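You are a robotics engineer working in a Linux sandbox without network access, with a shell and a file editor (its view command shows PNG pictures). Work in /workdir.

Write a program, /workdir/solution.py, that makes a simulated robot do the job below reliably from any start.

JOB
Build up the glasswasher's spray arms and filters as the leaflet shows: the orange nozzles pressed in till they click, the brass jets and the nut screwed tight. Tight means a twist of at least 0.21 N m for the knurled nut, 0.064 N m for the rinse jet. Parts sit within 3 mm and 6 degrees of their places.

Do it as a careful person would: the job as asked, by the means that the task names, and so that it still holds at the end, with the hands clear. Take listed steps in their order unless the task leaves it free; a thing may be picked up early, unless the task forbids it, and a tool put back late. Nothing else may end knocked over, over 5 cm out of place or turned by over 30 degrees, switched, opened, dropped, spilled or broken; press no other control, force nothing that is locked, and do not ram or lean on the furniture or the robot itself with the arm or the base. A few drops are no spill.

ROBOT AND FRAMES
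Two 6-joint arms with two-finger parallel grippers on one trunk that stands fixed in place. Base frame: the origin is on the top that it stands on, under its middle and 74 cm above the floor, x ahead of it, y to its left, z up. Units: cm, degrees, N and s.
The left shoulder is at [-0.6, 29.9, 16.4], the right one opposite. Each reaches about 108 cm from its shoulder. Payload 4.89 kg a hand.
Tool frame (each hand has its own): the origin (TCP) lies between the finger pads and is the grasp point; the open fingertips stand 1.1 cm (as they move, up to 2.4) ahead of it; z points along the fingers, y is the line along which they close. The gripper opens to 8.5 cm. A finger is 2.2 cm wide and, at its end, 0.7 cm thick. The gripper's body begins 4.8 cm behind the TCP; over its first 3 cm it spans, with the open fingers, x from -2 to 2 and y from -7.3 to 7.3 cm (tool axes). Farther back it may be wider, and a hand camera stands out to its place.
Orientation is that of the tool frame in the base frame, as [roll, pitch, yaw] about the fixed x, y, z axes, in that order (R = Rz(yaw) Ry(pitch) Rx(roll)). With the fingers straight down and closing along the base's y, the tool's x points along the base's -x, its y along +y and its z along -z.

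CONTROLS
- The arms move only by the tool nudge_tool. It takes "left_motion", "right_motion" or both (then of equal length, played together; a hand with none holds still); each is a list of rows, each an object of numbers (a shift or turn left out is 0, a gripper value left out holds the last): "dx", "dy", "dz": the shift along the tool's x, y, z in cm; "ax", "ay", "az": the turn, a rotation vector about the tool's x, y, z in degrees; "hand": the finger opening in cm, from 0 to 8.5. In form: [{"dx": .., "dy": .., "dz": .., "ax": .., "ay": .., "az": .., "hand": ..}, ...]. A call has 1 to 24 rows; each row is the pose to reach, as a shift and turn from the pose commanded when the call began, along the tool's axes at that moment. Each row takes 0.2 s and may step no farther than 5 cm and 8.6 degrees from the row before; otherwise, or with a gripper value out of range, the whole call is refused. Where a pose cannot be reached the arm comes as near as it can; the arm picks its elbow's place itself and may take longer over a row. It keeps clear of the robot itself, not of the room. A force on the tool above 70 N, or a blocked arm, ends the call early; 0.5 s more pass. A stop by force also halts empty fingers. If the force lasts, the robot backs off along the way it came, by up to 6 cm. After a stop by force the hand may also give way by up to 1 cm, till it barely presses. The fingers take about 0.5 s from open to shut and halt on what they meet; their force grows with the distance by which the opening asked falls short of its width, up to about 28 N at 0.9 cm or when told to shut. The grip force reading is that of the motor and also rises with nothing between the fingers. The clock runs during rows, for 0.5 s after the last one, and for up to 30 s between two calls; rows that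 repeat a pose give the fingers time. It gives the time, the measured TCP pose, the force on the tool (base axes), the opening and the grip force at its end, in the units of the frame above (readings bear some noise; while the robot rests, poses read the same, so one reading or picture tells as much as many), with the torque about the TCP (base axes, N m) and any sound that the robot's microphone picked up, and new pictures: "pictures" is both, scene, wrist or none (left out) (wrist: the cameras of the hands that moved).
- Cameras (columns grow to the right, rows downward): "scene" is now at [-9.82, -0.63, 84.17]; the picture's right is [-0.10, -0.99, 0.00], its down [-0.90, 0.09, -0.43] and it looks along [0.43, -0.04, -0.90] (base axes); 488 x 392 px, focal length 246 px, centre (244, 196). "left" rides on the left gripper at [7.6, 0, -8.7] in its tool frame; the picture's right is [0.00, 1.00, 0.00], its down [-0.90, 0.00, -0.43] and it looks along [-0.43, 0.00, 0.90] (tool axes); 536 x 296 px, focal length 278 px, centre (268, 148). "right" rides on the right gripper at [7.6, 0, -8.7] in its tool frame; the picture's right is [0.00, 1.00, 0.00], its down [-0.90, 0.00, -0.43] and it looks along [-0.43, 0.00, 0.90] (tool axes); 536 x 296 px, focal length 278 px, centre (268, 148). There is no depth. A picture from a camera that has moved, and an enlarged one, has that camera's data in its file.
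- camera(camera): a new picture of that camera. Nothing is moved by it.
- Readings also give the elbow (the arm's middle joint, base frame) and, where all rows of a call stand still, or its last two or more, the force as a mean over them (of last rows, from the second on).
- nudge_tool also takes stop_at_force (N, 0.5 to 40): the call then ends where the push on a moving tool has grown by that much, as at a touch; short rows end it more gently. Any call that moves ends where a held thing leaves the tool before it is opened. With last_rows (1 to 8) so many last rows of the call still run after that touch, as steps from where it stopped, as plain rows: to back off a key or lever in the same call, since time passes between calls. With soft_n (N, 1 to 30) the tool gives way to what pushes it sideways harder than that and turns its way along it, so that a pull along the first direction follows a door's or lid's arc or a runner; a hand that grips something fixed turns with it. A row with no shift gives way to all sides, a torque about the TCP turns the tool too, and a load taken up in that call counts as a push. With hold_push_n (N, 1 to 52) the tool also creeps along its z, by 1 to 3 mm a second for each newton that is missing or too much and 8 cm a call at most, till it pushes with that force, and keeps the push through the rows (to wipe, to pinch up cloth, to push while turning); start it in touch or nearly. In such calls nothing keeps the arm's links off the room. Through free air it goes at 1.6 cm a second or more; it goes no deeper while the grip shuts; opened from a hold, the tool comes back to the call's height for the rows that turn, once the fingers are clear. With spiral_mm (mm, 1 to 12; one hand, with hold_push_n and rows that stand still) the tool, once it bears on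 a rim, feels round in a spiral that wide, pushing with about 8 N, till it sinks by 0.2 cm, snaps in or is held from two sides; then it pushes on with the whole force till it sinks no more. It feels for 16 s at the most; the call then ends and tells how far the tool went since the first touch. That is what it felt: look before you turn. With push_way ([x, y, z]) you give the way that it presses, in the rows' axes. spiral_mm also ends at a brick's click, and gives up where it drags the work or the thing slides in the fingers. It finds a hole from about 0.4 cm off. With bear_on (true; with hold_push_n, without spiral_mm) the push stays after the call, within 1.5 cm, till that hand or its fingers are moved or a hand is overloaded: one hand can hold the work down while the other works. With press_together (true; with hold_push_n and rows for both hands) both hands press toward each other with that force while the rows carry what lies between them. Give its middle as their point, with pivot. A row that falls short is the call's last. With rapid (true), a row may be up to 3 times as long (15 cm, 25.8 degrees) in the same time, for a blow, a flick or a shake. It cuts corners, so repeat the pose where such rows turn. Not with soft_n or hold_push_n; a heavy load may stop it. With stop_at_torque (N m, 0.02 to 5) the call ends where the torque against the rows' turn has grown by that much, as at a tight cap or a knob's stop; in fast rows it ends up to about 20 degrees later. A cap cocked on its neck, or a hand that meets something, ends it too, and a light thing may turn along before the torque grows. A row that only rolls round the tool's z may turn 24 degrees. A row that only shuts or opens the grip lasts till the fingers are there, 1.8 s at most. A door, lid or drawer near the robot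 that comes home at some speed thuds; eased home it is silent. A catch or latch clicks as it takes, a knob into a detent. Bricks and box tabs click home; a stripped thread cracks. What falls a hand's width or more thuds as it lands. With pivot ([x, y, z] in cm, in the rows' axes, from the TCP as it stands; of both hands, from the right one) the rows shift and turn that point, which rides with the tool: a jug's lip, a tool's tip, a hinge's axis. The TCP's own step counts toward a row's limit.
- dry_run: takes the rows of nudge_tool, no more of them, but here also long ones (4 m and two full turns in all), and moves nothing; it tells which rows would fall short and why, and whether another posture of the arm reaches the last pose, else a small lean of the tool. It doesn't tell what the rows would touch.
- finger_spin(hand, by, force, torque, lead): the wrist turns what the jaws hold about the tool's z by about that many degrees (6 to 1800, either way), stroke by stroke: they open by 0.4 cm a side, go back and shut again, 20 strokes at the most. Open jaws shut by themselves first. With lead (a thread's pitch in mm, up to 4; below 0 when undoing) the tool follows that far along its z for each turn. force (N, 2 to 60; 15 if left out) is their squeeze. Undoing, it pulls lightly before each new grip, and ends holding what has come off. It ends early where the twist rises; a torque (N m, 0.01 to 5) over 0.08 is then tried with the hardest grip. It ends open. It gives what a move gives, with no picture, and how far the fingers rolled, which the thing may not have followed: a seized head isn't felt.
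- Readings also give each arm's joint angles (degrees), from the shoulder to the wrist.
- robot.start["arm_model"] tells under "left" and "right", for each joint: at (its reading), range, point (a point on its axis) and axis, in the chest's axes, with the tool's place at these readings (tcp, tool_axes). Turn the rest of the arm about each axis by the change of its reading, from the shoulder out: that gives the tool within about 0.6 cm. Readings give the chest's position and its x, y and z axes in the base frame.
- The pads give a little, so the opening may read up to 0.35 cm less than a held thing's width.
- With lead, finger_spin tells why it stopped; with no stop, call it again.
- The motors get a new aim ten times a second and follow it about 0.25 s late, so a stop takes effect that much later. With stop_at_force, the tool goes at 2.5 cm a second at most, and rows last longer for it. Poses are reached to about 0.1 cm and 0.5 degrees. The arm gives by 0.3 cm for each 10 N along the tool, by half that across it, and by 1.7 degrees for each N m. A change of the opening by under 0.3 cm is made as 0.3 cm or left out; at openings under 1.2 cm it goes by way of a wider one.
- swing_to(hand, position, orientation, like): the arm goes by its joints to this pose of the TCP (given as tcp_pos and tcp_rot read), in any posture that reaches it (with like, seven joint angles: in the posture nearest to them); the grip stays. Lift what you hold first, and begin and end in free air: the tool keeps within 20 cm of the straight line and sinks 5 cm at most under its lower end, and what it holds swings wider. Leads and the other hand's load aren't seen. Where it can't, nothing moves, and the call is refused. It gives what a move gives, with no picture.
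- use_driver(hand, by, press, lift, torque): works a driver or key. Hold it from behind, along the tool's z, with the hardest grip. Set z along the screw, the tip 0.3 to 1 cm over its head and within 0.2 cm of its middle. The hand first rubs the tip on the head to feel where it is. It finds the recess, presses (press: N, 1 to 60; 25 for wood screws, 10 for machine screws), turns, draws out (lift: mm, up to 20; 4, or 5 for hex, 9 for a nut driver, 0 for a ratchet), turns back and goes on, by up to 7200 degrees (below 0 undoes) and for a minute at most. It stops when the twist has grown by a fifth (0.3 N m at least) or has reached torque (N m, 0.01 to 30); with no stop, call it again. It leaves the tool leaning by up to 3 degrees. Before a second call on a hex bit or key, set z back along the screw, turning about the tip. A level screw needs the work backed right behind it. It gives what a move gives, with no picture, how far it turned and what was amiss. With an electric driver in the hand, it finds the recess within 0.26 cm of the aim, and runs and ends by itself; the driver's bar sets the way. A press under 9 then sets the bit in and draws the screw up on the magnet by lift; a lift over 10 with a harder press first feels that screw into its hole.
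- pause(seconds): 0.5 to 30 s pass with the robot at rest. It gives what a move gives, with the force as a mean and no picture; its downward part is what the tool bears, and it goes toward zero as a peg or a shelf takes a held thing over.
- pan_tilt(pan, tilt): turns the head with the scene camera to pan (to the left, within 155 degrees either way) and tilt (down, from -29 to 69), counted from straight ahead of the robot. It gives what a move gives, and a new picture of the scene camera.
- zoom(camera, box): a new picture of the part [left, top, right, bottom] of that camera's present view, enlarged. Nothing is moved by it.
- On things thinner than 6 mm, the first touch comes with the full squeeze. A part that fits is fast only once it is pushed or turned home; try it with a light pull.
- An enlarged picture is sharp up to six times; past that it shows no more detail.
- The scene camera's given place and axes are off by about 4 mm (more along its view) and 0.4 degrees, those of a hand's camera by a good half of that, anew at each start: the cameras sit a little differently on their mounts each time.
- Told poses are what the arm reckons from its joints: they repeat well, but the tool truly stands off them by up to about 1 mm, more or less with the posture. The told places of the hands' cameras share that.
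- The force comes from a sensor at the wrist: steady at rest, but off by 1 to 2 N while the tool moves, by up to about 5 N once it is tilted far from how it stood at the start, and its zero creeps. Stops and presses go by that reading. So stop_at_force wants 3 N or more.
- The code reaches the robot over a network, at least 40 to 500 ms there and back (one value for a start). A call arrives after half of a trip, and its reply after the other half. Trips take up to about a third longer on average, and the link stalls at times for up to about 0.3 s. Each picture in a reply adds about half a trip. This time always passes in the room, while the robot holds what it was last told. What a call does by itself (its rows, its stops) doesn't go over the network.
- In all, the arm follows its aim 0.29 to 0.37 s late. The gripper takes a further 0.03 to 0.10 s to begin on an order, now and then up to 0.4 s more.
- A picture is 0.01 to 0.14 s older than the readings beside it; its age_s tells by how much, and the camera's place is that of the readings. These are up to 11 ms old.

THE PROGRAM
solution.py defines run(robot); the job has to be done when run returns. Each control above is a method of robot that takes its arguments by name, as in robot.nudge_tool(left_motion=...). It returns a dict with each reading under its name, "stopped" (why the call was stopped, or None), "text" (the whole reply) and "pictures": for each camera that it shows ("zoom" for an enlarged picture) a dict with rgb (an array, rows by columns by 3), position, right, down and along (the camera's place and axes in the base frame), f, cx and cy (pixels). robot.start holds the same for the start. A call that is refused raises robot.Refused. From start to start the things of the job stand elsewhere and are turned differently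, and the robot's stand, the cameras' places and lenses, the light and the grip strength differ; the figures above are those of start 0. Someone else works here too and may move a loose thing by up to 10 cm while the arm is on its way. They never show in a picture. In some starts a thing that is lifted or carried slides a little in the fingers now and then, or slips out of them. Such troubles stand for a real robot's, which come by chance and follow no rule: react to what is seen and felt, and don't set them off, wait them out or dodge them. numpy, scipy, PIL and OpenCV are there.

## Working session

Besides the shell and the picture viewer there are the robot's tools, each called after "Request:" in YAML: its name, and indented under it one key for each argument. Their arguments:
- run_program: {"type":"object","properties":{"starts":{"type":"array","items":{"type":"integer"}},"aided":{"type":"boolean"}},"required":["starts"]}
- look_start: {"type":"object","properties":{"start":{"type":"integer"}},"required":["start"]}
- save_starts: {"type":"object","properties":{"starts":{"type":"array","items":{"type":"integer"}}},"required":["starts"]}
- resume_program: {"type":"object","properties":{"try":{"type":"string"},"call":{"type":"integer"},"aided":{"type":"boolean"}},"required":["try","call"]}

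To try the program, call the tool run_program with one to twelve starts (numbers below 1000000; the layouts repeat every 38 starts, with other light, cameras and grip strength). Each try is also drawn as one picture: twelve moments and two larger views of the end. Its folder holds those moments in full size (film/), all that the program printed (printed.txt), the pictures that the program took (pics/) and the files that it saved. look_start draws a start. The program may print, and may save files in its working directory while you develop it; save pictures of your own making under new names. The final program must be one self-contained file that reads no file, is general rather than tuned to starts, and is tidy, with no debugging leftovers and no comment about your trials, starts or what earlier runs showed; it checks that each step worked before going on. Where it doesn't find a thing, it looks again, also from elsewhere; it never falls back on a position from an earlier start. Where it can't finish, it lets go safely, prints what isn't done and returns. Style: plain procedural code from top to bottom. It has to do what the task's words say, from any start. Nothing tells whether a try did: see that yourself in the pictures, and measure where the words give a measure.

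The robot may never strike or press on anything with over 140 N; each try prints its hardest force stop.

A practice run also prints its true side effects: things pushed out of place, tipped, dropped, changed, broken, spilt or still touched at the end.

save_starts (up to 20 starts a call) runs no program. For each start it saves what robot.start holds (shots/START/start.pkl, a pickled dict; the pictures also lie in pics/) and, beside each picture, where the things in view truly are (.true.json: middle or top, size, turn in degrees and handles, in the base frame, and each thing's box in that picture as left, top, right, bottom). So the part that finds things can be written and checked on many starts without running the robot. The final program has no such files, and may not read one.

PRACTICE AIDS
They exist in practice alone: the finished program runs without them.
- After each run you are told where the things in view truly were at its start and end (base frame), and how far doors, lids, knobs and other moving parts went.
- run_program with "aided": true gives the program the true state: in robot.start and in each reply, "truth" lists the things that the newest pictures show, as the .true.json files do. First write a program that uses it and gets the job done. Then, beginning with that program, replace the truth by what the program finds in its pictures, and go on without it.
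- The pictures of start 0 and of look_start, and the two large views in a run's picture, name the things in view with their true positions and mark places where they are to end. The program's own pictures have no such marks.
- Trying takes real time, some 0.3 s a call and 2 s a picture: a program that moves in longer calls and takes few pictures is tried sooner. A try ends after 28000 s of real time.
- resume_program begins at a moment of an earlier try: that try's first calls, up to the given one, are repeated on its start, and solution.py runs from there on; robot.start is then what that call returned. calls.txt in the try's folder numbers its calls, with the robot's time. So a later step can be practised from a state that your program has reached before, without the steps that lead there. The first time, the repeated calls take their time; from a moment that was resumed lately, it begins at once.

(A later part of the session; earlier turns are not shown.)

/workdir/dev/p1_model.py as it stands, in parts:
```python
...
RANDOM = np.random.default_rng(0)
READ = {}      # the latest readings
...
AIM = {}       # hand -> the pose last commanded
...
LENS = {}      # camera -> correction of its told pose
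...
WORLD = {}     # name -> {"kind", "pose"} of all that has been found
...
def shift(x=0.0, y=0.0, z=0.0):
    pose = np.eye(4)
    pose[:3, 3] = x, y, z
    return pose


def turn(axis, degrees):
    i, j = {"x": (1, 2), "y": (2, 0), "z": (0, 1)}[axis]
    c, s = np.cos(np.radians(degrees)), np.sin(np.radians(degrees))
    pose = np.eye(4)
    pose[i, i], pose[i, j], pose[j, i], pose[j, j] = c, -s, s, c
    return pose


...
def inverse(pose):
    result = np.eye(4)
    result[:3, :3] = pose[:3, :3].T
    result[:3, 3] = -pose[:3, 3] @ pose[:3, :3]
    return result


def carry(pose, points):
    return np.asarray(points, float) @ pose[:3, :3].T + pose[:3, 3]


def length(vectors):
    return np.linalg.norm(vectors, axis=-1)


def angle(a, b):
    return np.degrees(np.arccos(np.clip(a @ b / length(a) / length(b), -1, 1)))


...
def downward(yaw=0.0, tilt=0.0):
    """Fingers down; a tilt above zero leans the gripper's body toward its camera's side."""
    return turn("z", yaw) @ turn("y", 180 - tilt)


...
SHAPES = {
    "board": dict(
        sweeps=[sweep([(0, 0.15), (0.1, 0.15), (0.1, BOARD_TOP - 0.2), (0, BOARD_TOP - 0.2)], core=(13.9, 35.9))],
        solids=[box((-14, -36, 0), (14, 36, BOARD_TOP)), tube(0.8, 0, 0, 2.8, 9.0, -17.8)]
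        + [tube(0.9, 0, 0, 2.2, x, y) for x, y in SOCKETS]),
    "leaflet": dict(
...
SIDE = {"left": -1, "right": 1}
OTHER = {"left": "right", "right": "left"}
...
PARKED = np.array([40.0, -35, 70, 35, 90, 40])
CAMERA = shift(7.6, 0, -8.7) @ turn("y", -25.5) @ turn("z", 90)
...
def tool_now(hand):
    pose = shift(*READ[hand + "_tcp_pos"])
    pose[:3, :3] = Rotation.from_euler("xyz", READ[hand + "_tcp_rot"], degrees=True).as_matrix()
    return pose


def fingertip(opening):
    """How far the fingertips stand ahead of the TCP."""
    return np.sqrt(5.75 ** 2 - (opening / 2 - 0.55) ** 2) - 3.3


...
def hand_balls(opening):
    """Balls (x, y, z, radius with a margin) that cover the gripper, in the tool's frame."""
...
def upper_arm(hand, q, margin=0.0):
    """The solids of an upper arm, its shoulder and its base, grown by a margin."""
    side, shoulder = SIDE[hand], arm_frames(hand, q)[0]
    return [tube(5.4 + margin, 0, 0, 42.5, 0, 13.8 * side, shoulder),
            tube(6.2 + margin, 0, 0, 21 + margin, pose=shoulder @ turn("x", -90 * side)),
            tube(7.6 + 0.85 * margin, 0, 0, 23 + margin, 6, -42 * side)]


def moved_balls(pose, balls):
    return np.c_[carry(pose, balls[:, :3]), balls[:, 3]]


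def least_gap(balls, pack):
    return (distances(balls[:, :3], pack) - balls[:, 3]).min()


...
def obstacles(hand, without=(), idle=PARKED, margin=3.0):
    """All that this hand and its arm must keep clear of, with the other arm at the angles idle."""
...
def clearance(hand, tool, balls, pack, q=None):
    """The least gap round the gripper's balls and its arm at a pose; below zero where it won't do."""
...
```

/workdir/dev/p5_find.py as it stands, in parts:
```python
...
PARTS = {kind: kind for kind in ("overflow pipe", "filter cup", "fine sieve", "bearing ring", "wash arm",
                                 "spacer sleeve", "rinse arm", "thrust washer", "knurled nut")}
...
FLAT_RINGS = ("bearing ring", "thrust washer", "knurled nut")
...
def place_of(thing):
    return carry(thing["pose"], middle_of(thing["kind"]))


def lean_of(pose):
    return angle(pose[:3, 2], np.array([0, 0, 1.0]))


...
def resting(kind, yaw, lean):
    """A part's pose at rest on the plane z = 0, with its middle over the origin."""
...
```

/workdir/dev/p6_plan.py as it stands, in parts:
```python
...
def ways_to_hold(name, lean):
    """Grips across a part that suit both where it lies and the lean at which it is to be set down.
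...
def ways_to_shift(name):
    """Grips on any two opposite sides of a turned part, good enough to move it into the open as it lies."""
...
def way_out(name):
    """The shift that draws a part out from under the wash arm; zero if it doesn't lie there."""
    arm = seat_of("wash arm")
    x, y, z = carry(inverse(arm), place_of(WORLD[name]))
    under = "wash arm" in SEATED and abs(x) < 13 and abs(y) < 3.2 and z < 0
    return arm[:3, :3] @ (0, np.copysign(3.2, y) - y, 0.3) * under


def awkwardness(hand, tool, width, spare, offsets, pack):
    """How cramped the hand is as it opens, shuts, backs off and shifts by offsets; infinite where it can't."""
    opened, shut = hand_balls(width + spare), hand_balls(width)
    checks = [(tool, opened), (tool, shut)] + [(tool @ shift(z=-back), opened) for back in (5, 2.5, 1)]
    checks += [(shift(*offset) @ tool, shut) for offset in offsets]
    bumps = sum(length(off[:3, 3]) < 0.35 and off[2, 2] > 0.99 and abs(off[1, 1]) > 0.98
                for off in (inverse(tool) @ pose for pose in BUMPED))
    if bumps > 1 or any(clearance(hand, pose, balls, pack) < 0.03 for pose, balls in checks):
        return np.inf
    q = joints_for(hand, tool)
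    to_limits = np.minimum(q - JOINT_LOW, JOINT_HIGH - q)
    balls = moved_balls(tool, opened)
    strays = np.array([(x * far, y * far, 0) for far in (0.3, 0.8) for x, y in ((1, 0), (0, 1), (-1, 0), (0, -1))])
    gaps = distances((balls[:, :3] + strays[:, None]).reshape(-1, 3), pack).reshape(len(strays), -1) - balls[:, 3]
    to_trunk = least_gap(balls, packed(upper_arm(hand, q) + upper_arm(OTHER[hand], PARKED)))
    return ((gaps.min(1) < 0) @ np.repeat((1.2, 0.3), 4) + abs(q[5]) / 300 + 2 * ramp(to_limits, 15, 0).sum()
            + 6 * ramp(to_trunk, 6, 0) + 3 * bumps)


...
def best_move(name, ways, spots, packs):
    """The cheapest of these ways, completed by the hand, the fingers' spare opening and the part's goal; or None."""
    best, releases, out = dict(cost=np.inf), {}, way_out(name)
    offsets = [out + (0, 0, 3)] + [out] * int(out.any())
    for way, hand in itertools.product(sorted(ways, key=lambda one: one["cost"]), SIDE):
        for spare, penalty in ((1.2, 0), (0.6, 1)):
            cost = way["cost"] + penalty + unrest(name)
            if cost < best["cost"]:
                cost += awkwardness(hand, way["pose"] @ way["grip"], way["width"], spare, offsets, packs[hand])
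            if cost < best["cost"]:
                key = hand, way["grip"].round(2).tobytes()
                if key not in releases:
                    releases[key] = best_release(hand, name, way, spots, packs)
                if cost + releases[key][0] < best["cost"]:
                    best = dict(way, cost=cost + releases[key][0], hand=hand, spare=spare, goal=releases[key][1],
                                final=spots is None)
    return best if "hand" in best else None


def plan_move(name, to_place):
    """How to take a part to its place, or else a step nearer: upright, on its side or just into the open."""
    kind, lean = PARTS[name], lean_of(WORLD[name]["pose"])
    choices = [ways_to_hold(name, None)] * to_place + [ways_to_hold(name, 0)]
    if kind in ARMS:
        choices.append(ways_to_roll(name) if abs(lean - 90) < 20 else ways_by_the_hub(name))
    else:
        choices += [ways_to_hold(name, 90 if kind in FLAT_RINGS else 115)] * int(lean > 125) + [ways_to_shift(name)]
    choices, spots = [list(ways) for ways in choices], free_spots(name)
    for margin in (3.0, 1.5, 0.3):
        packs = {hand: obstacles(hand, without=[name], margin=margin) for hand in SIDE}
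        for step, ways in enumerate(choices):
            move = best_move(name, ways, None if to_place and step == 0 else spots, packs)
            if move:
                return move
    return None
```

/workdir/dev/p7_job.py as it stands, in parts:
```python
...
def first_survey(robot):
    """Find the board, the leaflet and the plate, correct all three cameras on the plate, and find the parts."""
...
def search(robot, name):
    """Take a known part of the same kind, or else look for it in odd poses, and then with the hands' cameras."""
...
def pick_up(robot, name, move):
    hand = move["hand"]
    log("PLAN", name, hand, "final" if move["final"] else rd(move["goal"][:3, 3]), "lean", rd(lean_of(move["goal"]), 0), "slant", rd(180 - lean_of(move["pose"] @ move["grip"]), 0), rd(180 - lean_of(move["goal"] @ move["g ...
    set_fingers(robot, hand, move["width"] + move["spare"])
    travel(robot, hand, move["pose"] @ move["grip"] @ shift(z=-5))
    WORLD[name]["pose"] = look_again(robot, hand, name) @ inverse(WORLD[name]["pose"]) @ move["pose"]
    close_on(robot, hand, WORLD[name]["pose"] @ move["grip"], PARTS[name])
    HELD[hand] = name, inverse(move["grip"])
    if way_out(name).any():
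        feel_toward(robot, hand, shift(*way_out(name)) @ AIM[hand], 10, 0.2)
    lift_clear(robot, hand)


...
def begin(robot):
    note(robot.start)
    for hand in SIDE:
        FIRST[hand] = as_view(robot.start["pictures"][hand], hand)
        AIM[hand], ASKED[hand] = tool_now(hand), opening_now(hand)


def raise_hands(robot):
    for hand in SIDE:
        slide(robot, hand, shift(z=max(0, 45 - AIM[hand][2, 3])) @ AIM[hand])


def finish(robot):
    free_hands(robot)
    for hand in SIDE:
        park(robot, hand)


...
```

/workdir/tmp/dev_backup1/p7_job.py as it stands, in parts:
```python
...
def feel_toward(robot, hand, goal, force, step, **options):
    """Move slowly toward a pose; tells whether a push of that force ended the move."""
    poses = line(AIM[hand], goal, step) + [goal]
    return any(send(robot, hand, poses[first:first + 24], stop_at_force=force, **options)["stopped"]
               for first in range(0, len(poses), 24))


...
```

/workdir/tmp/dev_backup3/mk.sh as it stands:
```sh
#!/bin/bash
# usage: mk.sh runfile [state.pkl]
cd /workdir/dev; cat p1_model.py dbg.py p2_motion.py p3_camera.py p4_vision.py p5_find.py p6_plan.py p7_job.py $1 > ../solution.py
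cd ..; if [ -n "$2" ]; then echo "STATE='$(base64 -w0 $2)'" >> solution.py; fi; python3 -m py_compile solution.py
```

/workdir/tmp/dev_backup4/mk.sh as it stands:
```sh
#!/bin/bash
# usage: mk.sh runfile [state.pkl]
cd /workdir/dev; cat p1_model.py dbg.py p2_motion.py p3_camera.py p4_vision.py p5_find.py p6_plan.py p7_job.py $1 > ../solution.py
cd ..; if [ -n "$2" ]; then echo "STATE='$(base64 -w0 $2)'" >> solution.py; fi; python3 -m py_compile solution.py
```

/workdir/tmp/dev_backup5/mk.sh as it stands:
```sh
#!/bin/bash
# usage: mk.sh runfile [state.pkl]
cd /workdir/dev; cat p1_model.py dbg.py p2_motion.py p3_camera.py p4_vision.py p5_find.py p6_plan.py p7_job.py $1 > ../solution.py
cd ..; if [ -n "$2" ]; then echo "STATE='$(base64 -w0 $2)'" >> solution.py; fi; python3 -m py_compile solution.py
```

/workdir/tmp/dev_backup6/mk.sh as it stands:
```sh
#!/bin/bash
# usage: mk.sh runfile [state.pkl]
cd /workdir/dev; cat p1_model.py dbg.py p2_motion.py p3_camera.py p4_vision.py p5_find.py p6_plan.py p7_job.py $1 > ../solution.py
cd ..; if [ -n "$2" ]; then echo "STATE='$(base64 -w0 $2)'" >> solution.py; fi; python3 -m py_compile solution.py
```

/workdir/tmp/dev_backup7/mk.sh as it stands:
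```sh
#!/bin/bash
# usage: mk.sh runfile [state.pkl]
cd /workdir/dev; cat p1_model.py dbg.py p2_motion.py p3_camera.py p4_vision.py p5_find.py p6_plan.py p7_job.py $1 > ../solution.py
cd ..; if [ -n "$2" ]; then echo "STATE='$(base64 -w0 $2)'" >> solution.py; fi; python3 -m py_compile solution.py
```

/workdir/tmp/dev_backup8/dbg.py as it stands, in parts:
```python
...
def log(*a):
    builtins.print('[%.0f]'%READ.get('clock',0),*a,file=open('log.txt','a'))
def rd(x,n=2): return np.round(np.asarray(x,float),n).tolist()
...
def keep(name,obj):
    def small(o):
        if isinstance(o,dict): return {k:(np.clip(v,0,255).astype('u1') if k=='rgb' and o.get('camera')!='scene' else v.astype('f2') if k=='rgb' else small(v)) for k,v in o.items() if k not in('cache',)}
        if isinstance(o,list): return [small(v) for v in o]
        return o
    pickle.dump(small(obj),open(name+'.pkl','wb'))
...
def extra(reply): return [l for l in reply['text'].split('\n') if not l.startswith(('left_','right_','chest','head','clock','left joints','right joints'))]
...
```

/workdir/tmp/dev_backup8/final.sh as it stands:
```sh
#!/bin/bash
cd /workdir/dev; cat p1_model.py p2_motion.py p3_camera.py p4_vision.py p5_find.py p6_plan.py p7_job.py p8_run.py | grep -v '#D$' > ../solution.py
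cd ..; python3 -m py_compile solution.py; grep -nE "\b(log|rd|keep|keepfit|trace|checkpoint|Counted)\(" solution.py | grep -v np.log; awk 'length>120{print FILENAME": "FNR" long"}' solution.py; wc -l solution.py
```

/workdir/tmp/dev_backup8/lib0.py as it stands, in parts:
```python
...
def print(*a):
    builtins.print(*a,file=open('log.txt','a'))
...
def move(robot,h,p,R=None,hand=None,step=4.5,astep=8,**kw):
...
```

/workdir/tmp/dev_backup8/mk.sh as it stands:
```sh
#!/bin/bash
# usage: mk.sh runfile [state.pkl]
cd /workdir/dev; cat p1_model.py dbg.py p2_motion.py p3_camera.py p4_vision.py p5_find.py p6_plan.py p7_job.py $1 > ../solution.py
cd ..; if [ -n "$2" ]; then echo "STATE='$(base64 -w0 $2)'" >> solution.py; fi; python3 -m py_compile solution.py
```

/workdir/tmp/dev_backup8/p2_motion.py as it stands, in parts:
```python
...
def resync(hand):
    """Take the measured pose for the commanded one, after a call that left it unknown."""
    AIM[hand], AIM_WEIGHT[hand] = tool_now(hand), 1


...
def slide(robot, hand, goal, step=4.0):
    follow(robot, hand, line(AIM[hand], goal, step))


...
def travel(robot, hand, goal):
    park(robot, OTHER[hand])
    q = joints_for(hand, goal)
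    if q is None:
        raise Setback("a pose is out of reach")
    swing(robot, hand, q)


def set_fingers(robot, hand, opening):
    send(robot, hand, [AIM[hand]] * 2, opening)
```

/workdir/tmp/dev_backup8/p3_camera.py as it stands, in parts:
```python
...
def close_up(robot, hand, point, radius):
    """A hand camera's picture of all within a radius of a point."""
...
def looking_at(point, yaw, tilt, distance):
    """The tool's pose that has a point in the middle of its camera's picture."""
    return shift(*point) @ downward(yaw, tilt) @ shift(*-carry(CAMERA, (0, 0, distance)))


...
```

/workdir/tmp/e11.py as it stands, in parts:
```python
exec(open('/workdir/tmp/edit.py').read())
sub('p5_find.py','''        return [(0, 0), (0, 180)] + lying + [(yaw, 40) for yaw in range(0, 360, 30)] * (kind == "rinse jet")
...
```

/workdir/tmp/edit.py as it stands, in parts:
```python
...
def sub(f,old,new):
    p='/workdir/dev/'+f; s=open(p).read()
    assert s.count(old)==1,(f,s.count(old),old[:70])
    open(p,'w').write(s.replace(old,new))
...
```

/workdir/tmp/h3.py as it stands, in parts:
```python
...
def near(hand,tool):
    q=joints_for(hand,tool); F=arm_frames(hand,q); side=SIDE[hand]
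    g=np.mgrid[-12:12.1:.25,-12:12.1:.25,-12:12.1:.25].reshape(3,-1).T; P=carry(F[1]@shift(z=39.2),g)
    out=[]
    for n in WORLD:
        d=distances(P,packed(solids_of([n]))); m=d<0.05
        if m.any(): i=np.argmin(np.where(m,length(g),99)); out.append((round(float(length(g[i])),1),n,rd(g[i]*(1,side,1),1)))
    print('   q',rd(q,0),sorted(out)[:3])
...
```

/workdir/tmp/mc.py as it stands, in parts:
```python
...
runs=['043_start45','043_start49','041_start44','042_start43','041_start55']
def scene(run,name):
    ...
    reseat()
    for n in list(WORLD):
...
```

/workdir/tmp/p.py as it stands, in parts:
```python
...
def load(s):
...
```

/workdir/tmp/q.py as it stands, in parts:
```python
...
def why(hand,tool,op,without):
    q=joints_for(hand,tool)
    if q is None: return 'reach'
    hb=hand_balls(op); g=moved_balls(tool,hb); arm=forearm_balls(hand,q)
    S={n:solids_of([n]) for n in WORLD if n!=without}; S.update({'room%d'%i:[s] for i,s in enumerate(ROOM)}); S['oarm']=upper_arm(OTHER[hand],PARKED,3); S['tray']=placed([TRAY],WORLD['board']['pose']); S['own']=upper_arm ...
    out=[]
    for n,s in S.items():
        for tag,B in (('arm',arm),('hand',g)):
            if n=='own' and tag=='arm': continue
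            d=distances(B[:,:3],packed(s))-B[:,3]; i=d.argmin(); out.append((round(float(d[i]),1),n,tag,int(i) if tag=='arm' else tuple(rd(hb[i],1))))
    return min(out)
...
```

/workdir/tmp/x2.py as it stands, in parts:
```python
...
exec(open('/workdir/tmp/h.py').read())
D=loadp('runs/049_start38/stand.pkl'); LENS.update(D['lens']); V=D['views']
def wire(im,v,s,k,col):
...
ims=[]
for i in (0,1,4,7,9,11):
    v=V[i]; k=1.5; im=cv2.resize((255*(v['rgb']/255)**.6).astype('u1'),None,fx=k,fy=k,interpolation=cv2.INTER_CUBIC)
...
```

```bash
cd /workdir; cat > tmp/mc3.py <<'E'
import sys; B=sys.argv[1:]; sys.argv=['x','0','0','lib']
exec(open('/workdir/tmp/mc.py').read())
from collections import Counter
exec(open('tmp/q.py').read().split("exec(open('tmp/p.py').read())")[1].split("if __name__")[0])
R=[r for r in pickle.load(open('tmp/mcA.pkl','rb')) if r['cost'] is None]
for i,r in enumerate(R):
    if i%2!=int(B[0]): continue
    name=r['name']; scene(r['run'],name); WORLD[name]=dict(kind=PARTS[name],pose=r['pose'])
    ways=list(ways_to_shift(name)); packs={h:obstacles(h,without=[name],margin=.3) for h in SIDE}; C=Counter(); near=[]; ok=[]
    for w in ways:
        tool=w['pose']@w['grip']; hb=hand_balls(w['width']+.6); g=moved_balls(tool,hb)
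        fing=least_gap(g[hb[:,3]<.1],packs['left'])
        if fing<.03: C['fingers']+=1; continue
        for h in SIDE:
            if clearance(h,tool,hb,packs[h])>.03: ok.append((h,w)); C['ok']+=1
            else: near.append((h,w))
    for k in RANDOM.permutation(len(near))[:150]:
        h,w=near[k]; y=why(h,w['pose']@w['grip'],w['width']+.6,name); C[y if y=='reach' else (y[1],y[3])]+=1
    print('%2d'%i,name.split()[1],rd(carry(inverse(WORLD['plate']['pose']),place_of(WORLD[name]))[:2],1),'near',len(near),'ok',C['ok'],sorted({round(180-lean_of(w['pose']@w['grip'])) for h,w in ok}),[c for c in C.most_common(5) if c[0] not in('fingers','ok')],flush=True)
E
export OMP_NUM_THREADS=1; (timeout 560 python tmp/mc3.py 0 & timeout 560 python tmp/mc3.py 1; wait) 2>&1 | sort -n
```

```text
 0 nozzle [-1.7, 10.1] near 0 ok 0 [] []
 1 jet [0.7, 3.7] near 0 ok 0 [] []
 2 jet [13.4, -5.2] near 180 ok 0 [] [(('leaflet', (7.9, 0.0, -10.3, 3.0)), 15), (('plate', 0), 12), (('board', 0), 11), (('leaflet', (-4.1, 0.6, -9.8, 2.2)), 10)]
 3 jet [-1.1, -3.3] near 4 ok 0 [] [('reach', 2), (('overflow pipe', (0.0, 5.2, -5.6, 2.2)), 1), (('board', (7.9, 0.0, -10.3, 3.0)), 1)]
 4 jet [13.2, 3.9] near 160 ok 0 [] [(('knurled nut', (0.0, 0.0, -18.5, 5.0)), 16), (('leaflet', (7.9, 0.0, -10.3, 3.0)), 15), (('plate', 0), 13), (('wash nozzle 5', 0), 11)]
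 5 jet [-19.1, 38.2] near 592 ok 0 [] [('reach', 80), (('oarm', (0.0, 0.0, -18.5, 5.0)), 11), (('oarm', (7.9, 0.0, -10.3, 3.0)), 11), (('oarm', (0.0, 0.0, -22.0, 5.2)), 8)]
 6 jet [2.7, 2.0] near 144 ok 0 [] [(('leaflet', (0.0, 0.0, -26.0, 5.4)), 45), ('reach', 33), (('leaflet', 0), 20), (('rinse arm', (0.0, -3.7, -4.3, 2.0)), 8)]
 7 jet [-2.1, -5.9] near 280 ok 0 [] [(('board', 0), 29), (('rinse arm', (0.0, -5.3, -5.6, 2.2)), 15), ('reach', 13), (('rinse arm', (0.0, -5.1, -7.8, 2.2)), 13)]
 8 jet [0.7, -5.5] near 36 ok 0 [] [('reach', 10), (('leaflet', (0.0, 0.0, -26.0, 5.4)), 9), (('leaflet', 0), 9), (('leaflet', (0.0, 0.0, -22.0, 5.2)), 4)]
 9 nozzle [-0.3, 9.3] near 8 ok 0 [] [('reach', 3), (('leaflet', (0.0, 0.0, -26.0, 5.4)), 3), (('leaflet', 0), 1), (('leaflet', (0.0, 0.0, -22.0, 5.2)), 1)]
10 jet [-27.3, -5.0] near 180 ok 4 [30] [(('room8', (7.9, 0.0, -10.3, 3.0)), 36), (('room6', (0.0, 1.1, -6.9, 2.2)), 26), (('room0', (7.9, 0.0, -10.3, 3.0)), 14), (('wash arm', (0.0, 0.0, -26.0, 5.4)), 13)]
11 jet [4.4, 2.7] near 1780 ok 0 [] [(('rinse arm', (0.0, -5.3, -5.6, 2.2)), 18), ('reach', 17), (('leaflet', (0.0, 0.0, -26.0, 5.4)), 13), (('rinse arm', (0.0, -3.7, -4.3, 2.0)), 9)]
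12 jet [-3.3, 6.7] near 0 ok 0 [] []
13 nozzle [-2.0, 8.6] near 0 ok 0 [] []
14 nozzle [-1.4, 3.0] near 8 ok 0 [] [('reach', 6), (('fine sieve', (0.0, -3.7, -4.3, 2.0)), 1), (('board', (7.9, 0.0, -10.3, 3.0)), 1)]
15 nozzle [-0.1, -3.8] near 16 ok 0 [] [(('wash arm', (0.0, 0.0, -12.0, 4.4)), 5), (('plate', (0.0, -1.1, -6.9, 2.2)), 4), (('wash arm', (7.9, 0.0, -10.3, 3.0)), 2), (('plate', (0.0, 1.1, -6.9, 2.2)), 2)]
16 jet [1.6, 3.0] near 20 ok 0 [] [('reach', 8), (('leaflet', (0.0, 0.0, -26.0, 5.4)), 6), (('leaflet', (0.0, 0.0, -22.0, 5.2)), 4), (('leaflet', 0), 2)]
17 jet [10.3, -2.8] near 200 ok 0 [] [(('rinse arm', (0.0, 1.8, -9.2, 2.7)), 36), (('room1', 0), 33), (('rinse arm', (0.0, -1.8, -9.2, 2.7)), 24), ('reach', 21)]
18 nozzle [-0.4, -3.3] near 0 ok 0 [] []
```

```bash
cd /workdir; python3 - <<'E'
import glob,re
for f in sorted(glob.glob('runs/0[34]*_start*/log.txt')):
    L=open(f).read().split('\n')
    if any('DROP' in l for l in L): continue
    for i,l in enumerate(L):
        m=re.search(r'SETBACK (.*?) the .* slipped from',l)
        if m:
            src=[x for x in L[:i] if 'located' in x][-1]; plan=[x for x in L[:i] if 'PLAN' in x][-1]
            sv=[x for x in L[i:] if '] survey {' in x][:1]
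            nxt=[x for x in L[i:] if 'located '+m[1] in x][:1]
            print(f[5:16],m[1],'from',re.search(r'\[[^\[]*,.*?\]',src)[0],'final' if 'final' in plan else 'mid','->',re.search(r'\[[^\[]*,.*?\] \S+',nxt[0])[0] if nxt else None)
E
```

```text
030_start11 bearing ring from [19.28, -46.05, 0.5] final -> [27.07, -38.14, 0.5] 0.0
033_start6/ wash nozzle 2 from [13.39, 6.65, 0.8] mid -> [9.36, -7.2, 0.8] 90.0
034_start14 wash nozzle 1 from [40.43, -17.93, 2.34] final -> [16.97, 10.48, 1.99] 90.0
034_start14 wash nozzle 1 from [21.2, 25.43, 1.99] mid -> [42.03, -18.22, 1.99] 90.0
034_start17 rinse jet 3 from [17.72, 10.02, 2.14] final -> [17.93, 10.31, 2.14] 0.0
034_start19 wash nozzle 5 from [12.49, 11.17, 0.8] mid -> [13.8, -8.08, 0.8] 90.0
035_start14 rinse jet 3 from [21.12, -17.92, 2.14] final -> [21.86, -13.51, 2.06] 90.0
035_start14 rinse jet 3 from [28.47, -25.51, 2.06] mid -> [12.24, -12.13, 0.95] 0.0
035_start54 wash nozzle 5 from [19.57, -31.53, 2.36] final -> [28.61, -25.41, 2.01] 90.0
035_start54 knurled nut from [14.17, -25.79, 0.95] final -> [22.19, -19.87, 2.16] 0.0
035_start54 rinse jet 1 from [14.26, -19.7, 0.95] final -> [12.44, -7.77, 0.95] 0.0
041_start39 wash nozzle 5 from [33.49, -13.87, 1.99] mid -> [12.03, 12.63, 0.8] 90.0
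041_start41 rinse jet 4 from [22.63, -23.38, 2.14] final -> [28.85, -19.24, 2.14] 0.0
041_start41 rinse jet 4 from [28.85, -19.24, 2.14] final -> [28.87, -19.13, 2.14] 0.0
041_start44 wash nozzle 3 from [33.03, -15.09, 2.34] final -> [10.4, 2.62, 0.8] 90.0
041_start57 knurled nut from [22.82, -34.64, 2.14] final -> [33.29, -15.79, 2.14] 0.0
042_start42 wash nozzle 2 from [31.49, -33.07, 1.98] mid -> [13.88, 6.16, 0.8] 90.0
042_start42 wash nozzle 4 from [32.99, -19.06, 1.98] mid -> [31.95, -18.4, 1.98] 90.0
042_start42 wash nozzle 4 from [17.99, 29.93, 2.33] final -> [15.65, -31.57, 0.8] 90.0
042_start42 wash nozzle 4 from [31.45, -29.99, 2.33] final -> [23.01, 15.19, 1.98] 90.0
042_start48 wash nozzle 6 from [29.98, 20.94, 1.99] mid -> [29.25, 23.16, 1.99] 90.0
```

```bash
cd /workdir; python - <<'E'
exec(open('/workdir/tmp/edit.py').read())
sub('p6_plan.py','''def awkwardness(''','''def drawn_back(ways):
    """The same grips, for a part that is drawn back along the fingers before it is raised."""
    return [dict(way, out=-4 * (way["pose"] @ way["grip"])[:3, 2]) for way in ways]


def awkwardness(''')
sub('p6_plan.py','''    best, releases, out = dict(cost=np.inf), {}, way_out(name)
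    offsets = [out + (0, 0, 3)] + [out] * int(out.any())
    for way, hand in itertools.product(sorted(ways, key=lambda one: one["cost"]), SIDE):
''','''    best, releases, sideways = dict(cost=np.inf), {}, way_out(name)
    for way, hand in itertools.product(sorted(ways, key=lambda one: one["cost"]), SIDE):
        out = way.get("out", sideways)
        offsets = [out + (0, 0, 3)] + [out] * int(out.any())
''')
sub('p6_plan.py','''goal=releases[key][1],
                                final=spots is None)''','''out=out,
                                goal=releases[key][1], final=spots is None)''')
sub('p6_plan.py','''        choices += [ways_to_hold(name, 90 if kind in FLAT_RINGS else 115)] * int(lean > 125) + [ways_to_shift(name)]
''','''        choices += [ways_to_hold(name, 90 if kind in FLAT_RINGS else 115)] * int(lean > 125)
        choices += [ways_to_shift(name), drawn_back(ways_to_shift(name))]
''')
sub('p7_job.py','''    if way_out(name).any():
        feel_toward(robot, hand, shift(*way_out(name)) @ AIM[hand], 10, 0.2)
''','''    if move["out"].any():
        feel_toward(robot, hand, shift(*move["out"]) @ AIM[hand], 10, 0.2)
''')
E
cat > tmp/mc4.py <<'E'
import sys; B=sys.argv[1:]; sys.argv=['x','0','0','lib']
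exec(open('/workdir/tmp/mc.py').read())
cases=[]
for k,a in enumerate(range(0,181,15)):
    for name in ('rinse jet 2','wash nozzle 4'):
        cases.append(('stand',name,(0,0),5.0,a*(-1)**k))
for k,a in enumerate(range(-45,181,30)):
    cases.append(('rbase',('rinse jet 2','wash nozzle 4')[k%2],(6,-42),7.55,a)); cases.append(('lbase',('rinse jet 2','wash nozzle 4')[k%2],(6,42),7.55,-a))
for i,(tag,name,c,r,a) in enumerate(cases):
    if i%2!=int(B[0]) or (len(B)>1 and B[1]!=tag): continue
    scene(runs[i%5],name); kind=PARTS[name]; p=carry(shift(*c)@turn('z',a),(r+SHAPES[kind]['radius']+.03,0,0))
    WORLD[name]=dict(kind=kind,pose=shift(*p)@resting(kind,a+90+180*(i//2%2),90)); t=time.time(); m=plan_move(name,True)
    o='%2d %s %s a=%d at %s'%(i,tag,name.split()[1],a,rd(p[:2],1))
    if m: o+=' OK %s slant %.0f w %.1f cost %.1f out %s (%.0fs)'%(m['hand'],180-lean_of(m['pose']@m['grip']),m['width'],m['cost'],m['out'].any(),time.time()-t)
    else: o+=' FAIL %.0fs'%(time.time()-t)
    print(o,flush=True)
E
export OMP_NUM_THREADS=1; (timeout 560 python tmp/mc4.py 0 & timeout 560 python tmp/mc4.py 1; wait) 2>&1 | sort -n
```

```text
 0 stand jet a=0 at [5.9, 0.0] OK left slant 52 w 1.7 cost 21.9 out False (6s)
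 1 stand nozzle a=0 at [5.8, 0.0] FAIL 20s
 2 stand jet a=-15 at [5.7, -1.5] OK left slant 42 w 1.9 cost 14.4 out False (4s)
 3 stand nozzle a=-15 at [5.6, -1.5] FAIL 20s
 4 stand jet a=30 at [5.1, 2.9] OK right slant 42 w 1.7 cost 17.7 out False (6s)
 5 stand nozzle a=30 at [5.0, 2.9] OK right slant 62 w 2.3 cost 20.2 out False (4s)
 6 stand jet a=-45 at [4.2, -4.2] OK left slant 42 w 1.9 cost 14.4 out False (4s)
 7 stand nozzle a=-45 at [4.1, -4.1] OK left slant 62 w 2.3 cost 19.0 out False (4s)
 8 stand jet a=60 at [3.0, 5.1] OK right slant 42 w 1.9 cost 14.3 out False (6s)
 9 stand nozzle a=60 at [2.9, 5.0] OK left slant 15 w 2.3 cost 17.2 out False (5s)
10 stand jet a=-75 at [1.5, -5.7] OK right slant 15 w 1.9 cost 14.6 out False (6s)
11 stand nozzle a=-75 at [1.5, -5.6] OK right slant 15 w 2.3 cost 16.6 out False (5s)
12 stand jet a=90 at [0.0, 5.9] OK left slant 15 w 1.9 cost 15.0 out False (6s)
13 stand nozzle a=90 at [0.0, 5.8] OK left slant 15 w 2.3 cost 17.6 out False (5s)
14 stand jet a=-105 at [-1.5, -5.7] OK right slant 15 w 1.9 cost 15.7 out False (6s)
15 stand nozzle a=-105 at [-1.5, -5.6] OK right slant 15 w 2.3 cost 17.1 out False (4s)
16 stand jet a=120 at [-2.9, 5.1] OK left slant 15 w 2.2 cost 18.0 out False (6s)
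17 stand nozzle a=120 at [-2.9, 5.0] OK left slant 15 w 2.6 cost 19.4 out False (5s)
18 stand jet a=-135 at [-4.2, -4.2] OK right slant 62 w 1.9 cost 17.8 out False (5s)
19 stand nozzle a=-135 at [-4.1, -4.1] OK right slant 62 w 2.3 cost 19.4 out False (4s)
20 stand jet a=150 at [-5.1, 2.9] OK left slant 62 w 1.9 cost 17.5 out True (9s)
21 stand nozzle a=150 at [-5.0, 2.9] OK left slant 62 w 2.3 cost 21.3 out True (8s)
22 stand jet a=-165 at [-5.7, -1.5] FAIL 29s
23 stand nozzle a=-165 at [-5.6, -1.5] FAIL 21s
24 stand jet a=180 at [-5.9, 0.0] FAIL 29s
25 stand nozzle a=180 at [-5.8, 0.0] FAIL 21s
26 rbase jet a=-45 at [12.0, -48.0] FAIL 17s
27 lbase jet a=45 at [12.0, 48.0] FAIL 19s
28 rbase nozzle a=-15 at [14.1, -44.2] FAIL 15s
29 lbase nozzle a=15 at [14.1, 44.2] FAIL 14s
30 rbase jet a=15 at [14.2, -39.8] OK left slant 42 w 1.7 cost 25.2 out False (17s)
31 lbase jet a=-15 at [14.2, 39.8] FAIL 20s
32 rbase nozzle a=45 at [11.9, -36.1] FAIL 15s
33 lbase nozzle a=-45 at [11.9, 36.1] FAIL 16s
34 rbase jet a=75 at [8.2, -33.8] FAIL 21s
35 lbase jet a=-75 at [8.2, 33.8] FAIL 21s
36 rbase nozzle a=105 at [3.8, -33.9] FAIL 15s
37 lbase nozzle a=-105 at [3.8, 33.9] FAIL 15s
38 rbase jet a=135 at [0.0, -36.0] FAIL 20s
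39 lbase jet a=-135 at [0.0, 36.0] FAIL 19s
40 rbase nozzle a=165 at [-2.1, -39.8] FAIL 13s
41 lbase nozzle a=-165 at [-2.1, 39.8] FAIL 14s
```

```bash
cd /workdir; cat > tmp/mc5.py <<'E'
import sys; B=sys.argv[1:]; sys.argv=['x','0','0','lib']
exec(open('/workdir/tmp/mc.py').read())
from collections import Counter
exec(open('tmp/q.py').read().split("exec(open('tmp/p.py').read())")[1].split("if __name__")[0].replace('PARKED,3','PARKED,.3').replace("S['oarm']=upper_arm(OTHER[hand],PARKED,.3)","S.update({'o%d'%i:[s] for i,s in enumerate(upper_arm(OTHER[hand],PARKED,.3))})"))
cases=[('rbase',('rinse jet 2','wash nozzle 4')[k%2],(6,-42),7.55,a) for k,a in enumerate((15,45,45,60,75,75,105))]+[('stand','wash nozzle 4',(0,0),5.0,a) for a in (0,-15)]
for i,(tag,name,c,r,a) in enumerate(cases):
    if i%2!=int(B[0]): continue
    scene(runs[i%5],name); kind=PARTS[name]; p=carry(shift(*c)@turn('z',a),(r+SHAPES[kind]['radius']+.03,0,0))
    WORLD[name]=dict(kind=kind,pose=shift(*p)@resting(kind,a+90+180*(i//2%2),90))
    ways=list(ways_to_shift(name)); packs={h:obstacles(h,without=[name],margin=.3) for h in SIDE}; C=Counter(); near=[]; ok=[]
    for w in ways:
        tool=w['pose']@w['grip']; hb=hand_balls(w['width']+.6); g=moved_balls(tool,hb)
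        fing=least_gap(g[hb[:,3]<.1],packs['left'])
        if fing<.03: C['fingers']+=1; continue
        for h in ('left',) if tag!='stand' else SIDE:
            if clearance(h,tool,hb,packs[h])>.03: ok.append((h,w)); C['ok']+=1
            else: near.append((h,w))
    best=[]
    for k in RANDOM.permutation(len(near))[:150]:
        h,w=near[k]; y=why(h,w['pose']@w['grip'],w['width']+.6,name); C[y if y=='reach' else (y[1],y[3])]+=1
        if y!='reach': best.append((y,round(180-lean_of(w['pose']@w['grip']))))
    print('%2d'%i,tag,a,name.split()[1],'near',len(near),'ok',C['ok'],sorted({round(180-lean_of(w['pose']@w['grip'])) for h,w in ok}),[c for c in C.most_common(5) if c[0] not in('fingers','ok')],'BEST',sorted(best,key=lambda b:-b[0][0])[:2],flush=True)
E
export OMP_NUM_THREADS=1; (timeout 560 python tmp/mc5.py 0 & timeout 560 python tmp/mc5.py 1; wait) 2>&1 | sort -n
```

```text
 0 rbase 15 jet near 21 ok 3 [42, 62] [(('o2', (-4.1, 0.6, -9.8, 2.2)), 6), (('o2', (7.9, 0.0, -10.3, 3.0)), 6), (('room0', (7.9, 0.0, -10.3, 3.0)), 4)] BEST [((-1.4, 'board', 'hand', (-4.1, 0.6, -9.8, 2.2)), 70), ((-1.5, 'o2', 'hand', (-4.1, 0.6, -9.8, 2.2)), 15)]
 1 rbase 45 nozzle near 14 ok 0 [] [(('o2', (7.9, 0.0, -10.3, 3.0)), 4), (('plate', 0), 4), (('o2', (-4.1, 0.6, -9.8, 2.2)), 4), (('board', 0), 2)] BEST [((-1.6, 'o2', 'hand', (-4.1, 0.6, -9.8, 2.2)), 15), ((-4.9, 'o2', 'hand', (-4.1, 0.6, -9.8, 2.2)), 0)]
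 2 rbase 45 jet near 34 ok 2 [42] [(('o2', (7.9, 0.0, -10.3, 3.0)), 7), (('o2', (-4.1, 0.6, -9.8, 2.2)), 6), (('board', 0), 4), (('room0', (7.9, 0.0, -10.3, 3.0)), 4)] BEST [((-1.3, 'wash arm', 'arm', 0), 70), ((-1.5, 'o2', 'hand', (-4.1, 0.6, -9.8, 2.2)), 15)]
 3 rbase 60 nozzle near 14 ok 0 [] [(('o2', (7.9, 0.0, -10.3, 3.0)), 4), (('plate', 0), 4), (('o2', (-4.1, -0.6, -9.8, 2.2)), 4), (('room0', 0), 2)] BEST [((-1.6, 'o2', 'hand', (-4.1, -0.6, -9.8, 2.2)), 15), ((-4.9, 'o2', 'hand', (-4.1, -0.6, -9.8, 2.2)), 0)]
 4 rbase 75 jet near 36 ok 0 [] [(('room0', 0), 8), (('o2', (7.9, 0.0, -10.3, 3.0)), 7), (('board', 0), 6), ('reach', 4)] BEST [((-1.0, 'overflow pipe', 'arm', 0), 42), ((-1.0, 'overflow pipe', 'arm', 0), 42)]
 5 rbase 75 nozzle near 14 ok 0 [] [(('board', 0), 4), (('o2', (7.9, 0.0, -10.3, 3.0)), 4), (('o2', (-4.1, 0.6, -9.8, 2.2)), 3), (('room0', 0), 2)] BEST [((-1.7, 'o1', 'hand', (-4.1, -0.6, -11.4, 2.2)), 15), ((-4.9, 'o2', 'hand', (-4.1, 0.6, -9.8, 2.2)), 0)]
 6 rbase 105 jet near 36 ok 0 [] [('reach', 17), (('room0', 0), 7), (('o1', (0.0, 0.0, -15.0, 4.6)), 4), (('o1', (-4.1, -0.6, -11.4, 2.2)), 3)] BEST [((-1.5, 'room8', 'arm', 8), 42), ((-4.4, 'room4', 'arm', 8), 62)]
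 7 stand 0 nozzle near 106 ok 6 [30, 52] [(('room8', (7.9, 0.0, -10.3, 3.0)), 30), (('room6', (0.0, 1.1, -6.9, 2.2)), 26), (('room0', (7.9, 0.0, -10.3, 3.0)), 13), (('wash nozzle 1', (0.0, 0.0, -26.0, 5.4)), 8)] BEST [((-0.7, 'overflow pipe', 'hand', (0.0, 0.0, -22.0, 5.2)), 62), ((-0.7, 'overflow pipe', 'hand', (0.0, 0.0, -22.0, 5.2)), 62)]
 8 stand -15 nozzle near 106 ok 6 [30, 52] [(('room8', (7.9, 0.0, -10.3, 3.0)), 30), (('room6', (0.0, -1.1, -6.9, 2.2)), 26), (('room0', (7.9, 0.0, -10.3, 3.0)), 10), (('overflow pipe', (0.0, 0.0, -22.0, 5.2)), 8)] BEST [((-0.9, 'room6', 'hand', (0.0, -1.1, -6.9, 2.2)), 15), ((-0.9, 'room6', 'hand', (0.0, -1.1, -6.9, 2.2)), 15)]
```

```bash
cd /workdir; cat > dev/t13.py <<'E'


def probe(robot, hand, c, r, a, slant, gaps=(4, 2.5, 1.5, 1.0, 0.6, 0.3)):
    best = None
    for yaw, tilt in ((a, slant), (a + 180, -slant)):
        poses = [shift(*carry(shift(*c) @ turn("z", a), (r + g + 1.1 * np.cos(np.radians(slant)), 0, 0.4 + 1.1 * np.sin(np.radians(slant))))) @ downward(yaw, tilt) @ shift(z=-fingertip(2.5)) for g in gaps]
        for p2 in (poses, [shift(*carry(shift(*c) @ turn("z", a), (r + g + 1.1 * np.cos(np.radians(slant)), 0, 0.4 + 1.1 * np.sin(np.radians(slant))))) @ downward(yaw + 180, tilt) @ shift(z=-fingertip(2.5)) for g in gaps]):
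            cl = min(clearance(hand, p, hand_balls(2.5), obstacles(hand, margin=0)) for p in (p2[0], p2[-1], p2[0] @ shift(z=-5)))
            if best is None or cl > best[0]: best = cl, p2
    log("PROBE", hand, c, a, slant, rd(best[0]))
    if best[0] < 0: return
    try:
        set_fingers(robot, hand, 2.5); travel(robot, hand, best[1][0] @ shift(z=-5))
        for g, p in zip(gaps, best[1]):
            st = feel_toward(robot, hand, p, 4, 0.25)
            log("   ", g, st, rd(tool_now(hand)[:3, 3] - p[:3, 3]), rd(angle(tool_now(hand)[:3, 2], p[:3, 2]), 1), READ[hand + "_wrist_force"], extra(READ)[:3])
            if st or length(tool_now(hand)[:3, 3] - p[:3, 3]) > 0.5: break
        resync(hand); slide(robot, hand, best[1][0] @ shift(z=-5), 1.0)
    except Setback as e:
        log(e); resync(hand)


def run(robot):
    begin(robot); raise_hands(robot); first_survey(robot)
    views = []
    point = np.array((6, -42, 4.0)); hand = "left"; opts = []
    for tilt in (-60, -45, -30, -10, 20, 45):
        for yaw in range(0, 360, 15):
            tool = looking_at(point, yaw, tilt, 30)
            if clearance(hand, tool, hand_balls(8.5), obstacles(hand)) > 1.5: opts.append((tool, (tool @ CAMERA)[:3, 3] - point))
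    chosen = []
    for tool, ray in sorted(opts, key=lambda o: o[1][2]):
        if all(angle(ray, r) > 30 for _, r in chosen): chosen.append((tool, ray))
    for tool, ray in chosen[:4]:
        try: travel(robot, hand, tool)
        except Setback as e: log(e); continue
        views.append(close_up(robot, hand, point, 12))
    keep("stand", dict(views=views, lens=LENS))
    for a, slant in ((60, 42), (-60, 42), (90, 20), (-90, 20), (-100, 42), (100, 42)):
        probe(robot, "right" if a > 0 else "left", (0, 0), 5.0, a, slant)
    for a, slant in ((30, 30), (45, 42), (60, 30), (70, 42)):
        probe(robot, "left", (6, -42), 7.55, a, slant)
    finish(robot)
E
dev/mk.sh t13.py
```

```text
(no output)
```

Request:
run_program:
  starts: [41]
  aided: true

```text
start 41: the program ran to its end; ended at 265 s after 91 calls; force stops 0; side effects: none; picture: runs/050_start41/film.png
truly, at the start (base frame, cm): sump plate middle [33.3, 1.0, 8.9], turned -90.0 degrees; filter cup middle [39.6, -36.8, 2.5], turned 121.0 degrees; fine sieve middle [39.5, -22.5, 3.3], turned -90.0 degrees; overflow pipe middle [39.5, -16.8, 5.7], turned -90.0 degrees; bearing ring middle [26.0, -31.6, 1.7], turned 53.0 degrees; wash arm middle [30.5, 21.5, 2.4], turned 0.0 degrees; spacer sleeve middle [49.4, -24.4, 1.1], turned -36.0 degrees; rinse arm middle [31.3, 31.8, 2.2], turned 155.0 degrees; thrust washer middle [37.0, -30.0, 1.7], turned 9.0 degrees; spray arm leaflet middle [56.4, 1.0, 13.3], turned -90.0 degrees; blue parts board middle [30.5, 1.0, 1.4], turned -90.0 degrees
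truly, at the end (base frame, cm): sump plate middle [33.3, 1.0, 8.9], turned -90.0 degrees; filter cup middle [39.6, -36.8, 2.5], turned 121.0 degrees; fine sieve middle [39.5, -22.5, 3.3], turned -90.0 degrees; overflow pipe middle [39.5, -16.8, 5.7], turned -90.0 degrees; bearing ring middle [26.0, -31.6, 1.7], turned 53.0 degrees; wash arm middle [30.5, 21.5, 2.4], turned 0.0 degrees; spacer sleeve middle [49.4, -24.4, 1.1], turned -36.0 degrees; rinse arm middle [31.3, 31.8, 2.2], turned 155.0 degrees; thrust washer middle [37.0, -30.0, 1.7], turned 9.0 degrees; knurled nut middle [19.2, -32.8, 2.2], turned 129.0 degrees; wash nozzle middle [19.9, 5.4, 2.0], turned 127.0 degrees; wash nozzle middle [14.8, 7.4, 0.8], turned 167.0 degrees; wash nozzle middle [10.7, 15.2, 0.8], turned -120.0 degrees; wash nozzle middle [10.7, 0.7, 0.8], turned -33.0 degrees; wash nozzle middle [14.3, -25.6, 0.8], turned 70.0 degrees; wash nozzle middle [14.9, 11.0, 0.8], turned 38.0 degrees
```

```bash
cd /workdir; cp tmp/final_v4.py solution.py; grep -A80 PROBE runs/050_start41/log.txt | cut -c1-260; sed -i 's/049_start38/050_start41/; s/for i in (0,1,4,7,9,11)/for i in range(len(V))/' tmp/x2.py; echo "[tube(7.55,0,0,0.8,6,-42), tube(6.2,0,3,9.5,6,-42), *upper_arm('right',PARKED)[1:2]]" > tmp/stand.txt; python tmp/x2.py
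```

```text
[175] PROBE right (0, 0) 60 42 0.36
[193]     4 False [-0.0, -0.01, -0.01] 0.1 [-3.1, -0.3, 0.4] []
[196]     2.5 False [0.06, -0.01, -0.05] 0.1 [-3.5, -0.5, 0.4] []
[198]     1.5 False [-0.01, 0.05, -0.01] 0.0 [-3.3, -0.8, 0.3] []
[200]     1.0 False [0.04, 0.04, -0.02] 0.1 [-3.4, -0.7, 0.6] []
[201]     0.6 False [0.06, 0.04, -0.02] 0.1 [-3.5, -0.7, 0.3] []
[203]     0.3 False [-0.0, 0.01, -0.03] 0.1 [-3.5, -0.9, 0.5] []
[206] PROBE left (0, 0) -60 42 0.36
[224]     4 False [0.03, 0.05, -0.01] 0.2 [0.4, -0.6, -0.1] []
[226]     2.5 False [0.03, 0.03, -0.06] 0.2 [0.1, -1.0, 0.2] []
[228]     1.5 False [0.05, 0.0, -0.09] 0.2 [0.4, -0.5, 0.1] []
[230]     1.0 False [0.03, 0.05, -0.04] 0.2 [0.3, -1.0, 0.2] []
[232]     0.6 False [0.03, 0.02, -0.03] 0.2 [0.2, -0.7, 0.1] []
[233]     0.3 False [0.08, 0.0, -0.07] 0.2 [0.2, -1.1, -0.4] []
[236] PROBE right (0, 0) 90 20 -3.75
[236] PROBE left (0, 0) -90 20 -3.75
[236] PROBE left (0, 0) -100 42 -6.21
[236] PROBE right (0, 0) 100 42 -6.21
[236] PROBE left (6, -42) 30 30 -0.44
[236] PROBE left (6, -42) 45 42 -0.81
[236] PROBE left (6, -42) 60 30 0.31
[247]     4 False [0.01, 0.03, 0.04] 0.2 [0.0, -1.0, 1.6] []
[250]     2.5 False [0.03, -0.01, 0.05] 0.2 [0.1, -0.9, 1.5] []
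[252]     1.5 False [0.07, 0.13, 0.02] 0.2 [0.2, -1.3, 1.2] []
[254]    send left 3 None {'stop_at_force': 4} |  ["left hand out of reach, approached as far as the arm can: row 2 (row 2: the arm would meet the robot's body; short by 0.5 cm and 0.0 degrees)"]
[254]     1.0 False [0.32, 0.56, 0.03] 0.2 [0.3, -1.2, 1.5] ["left hand out of reach, approached as far as the arm can: row 2 (row 2: the arm would meet the robot's body; short by 0.5 cm and 0.0 degrees)"]
[256] PROBE left (6, -42) 70 42 -0.08
```

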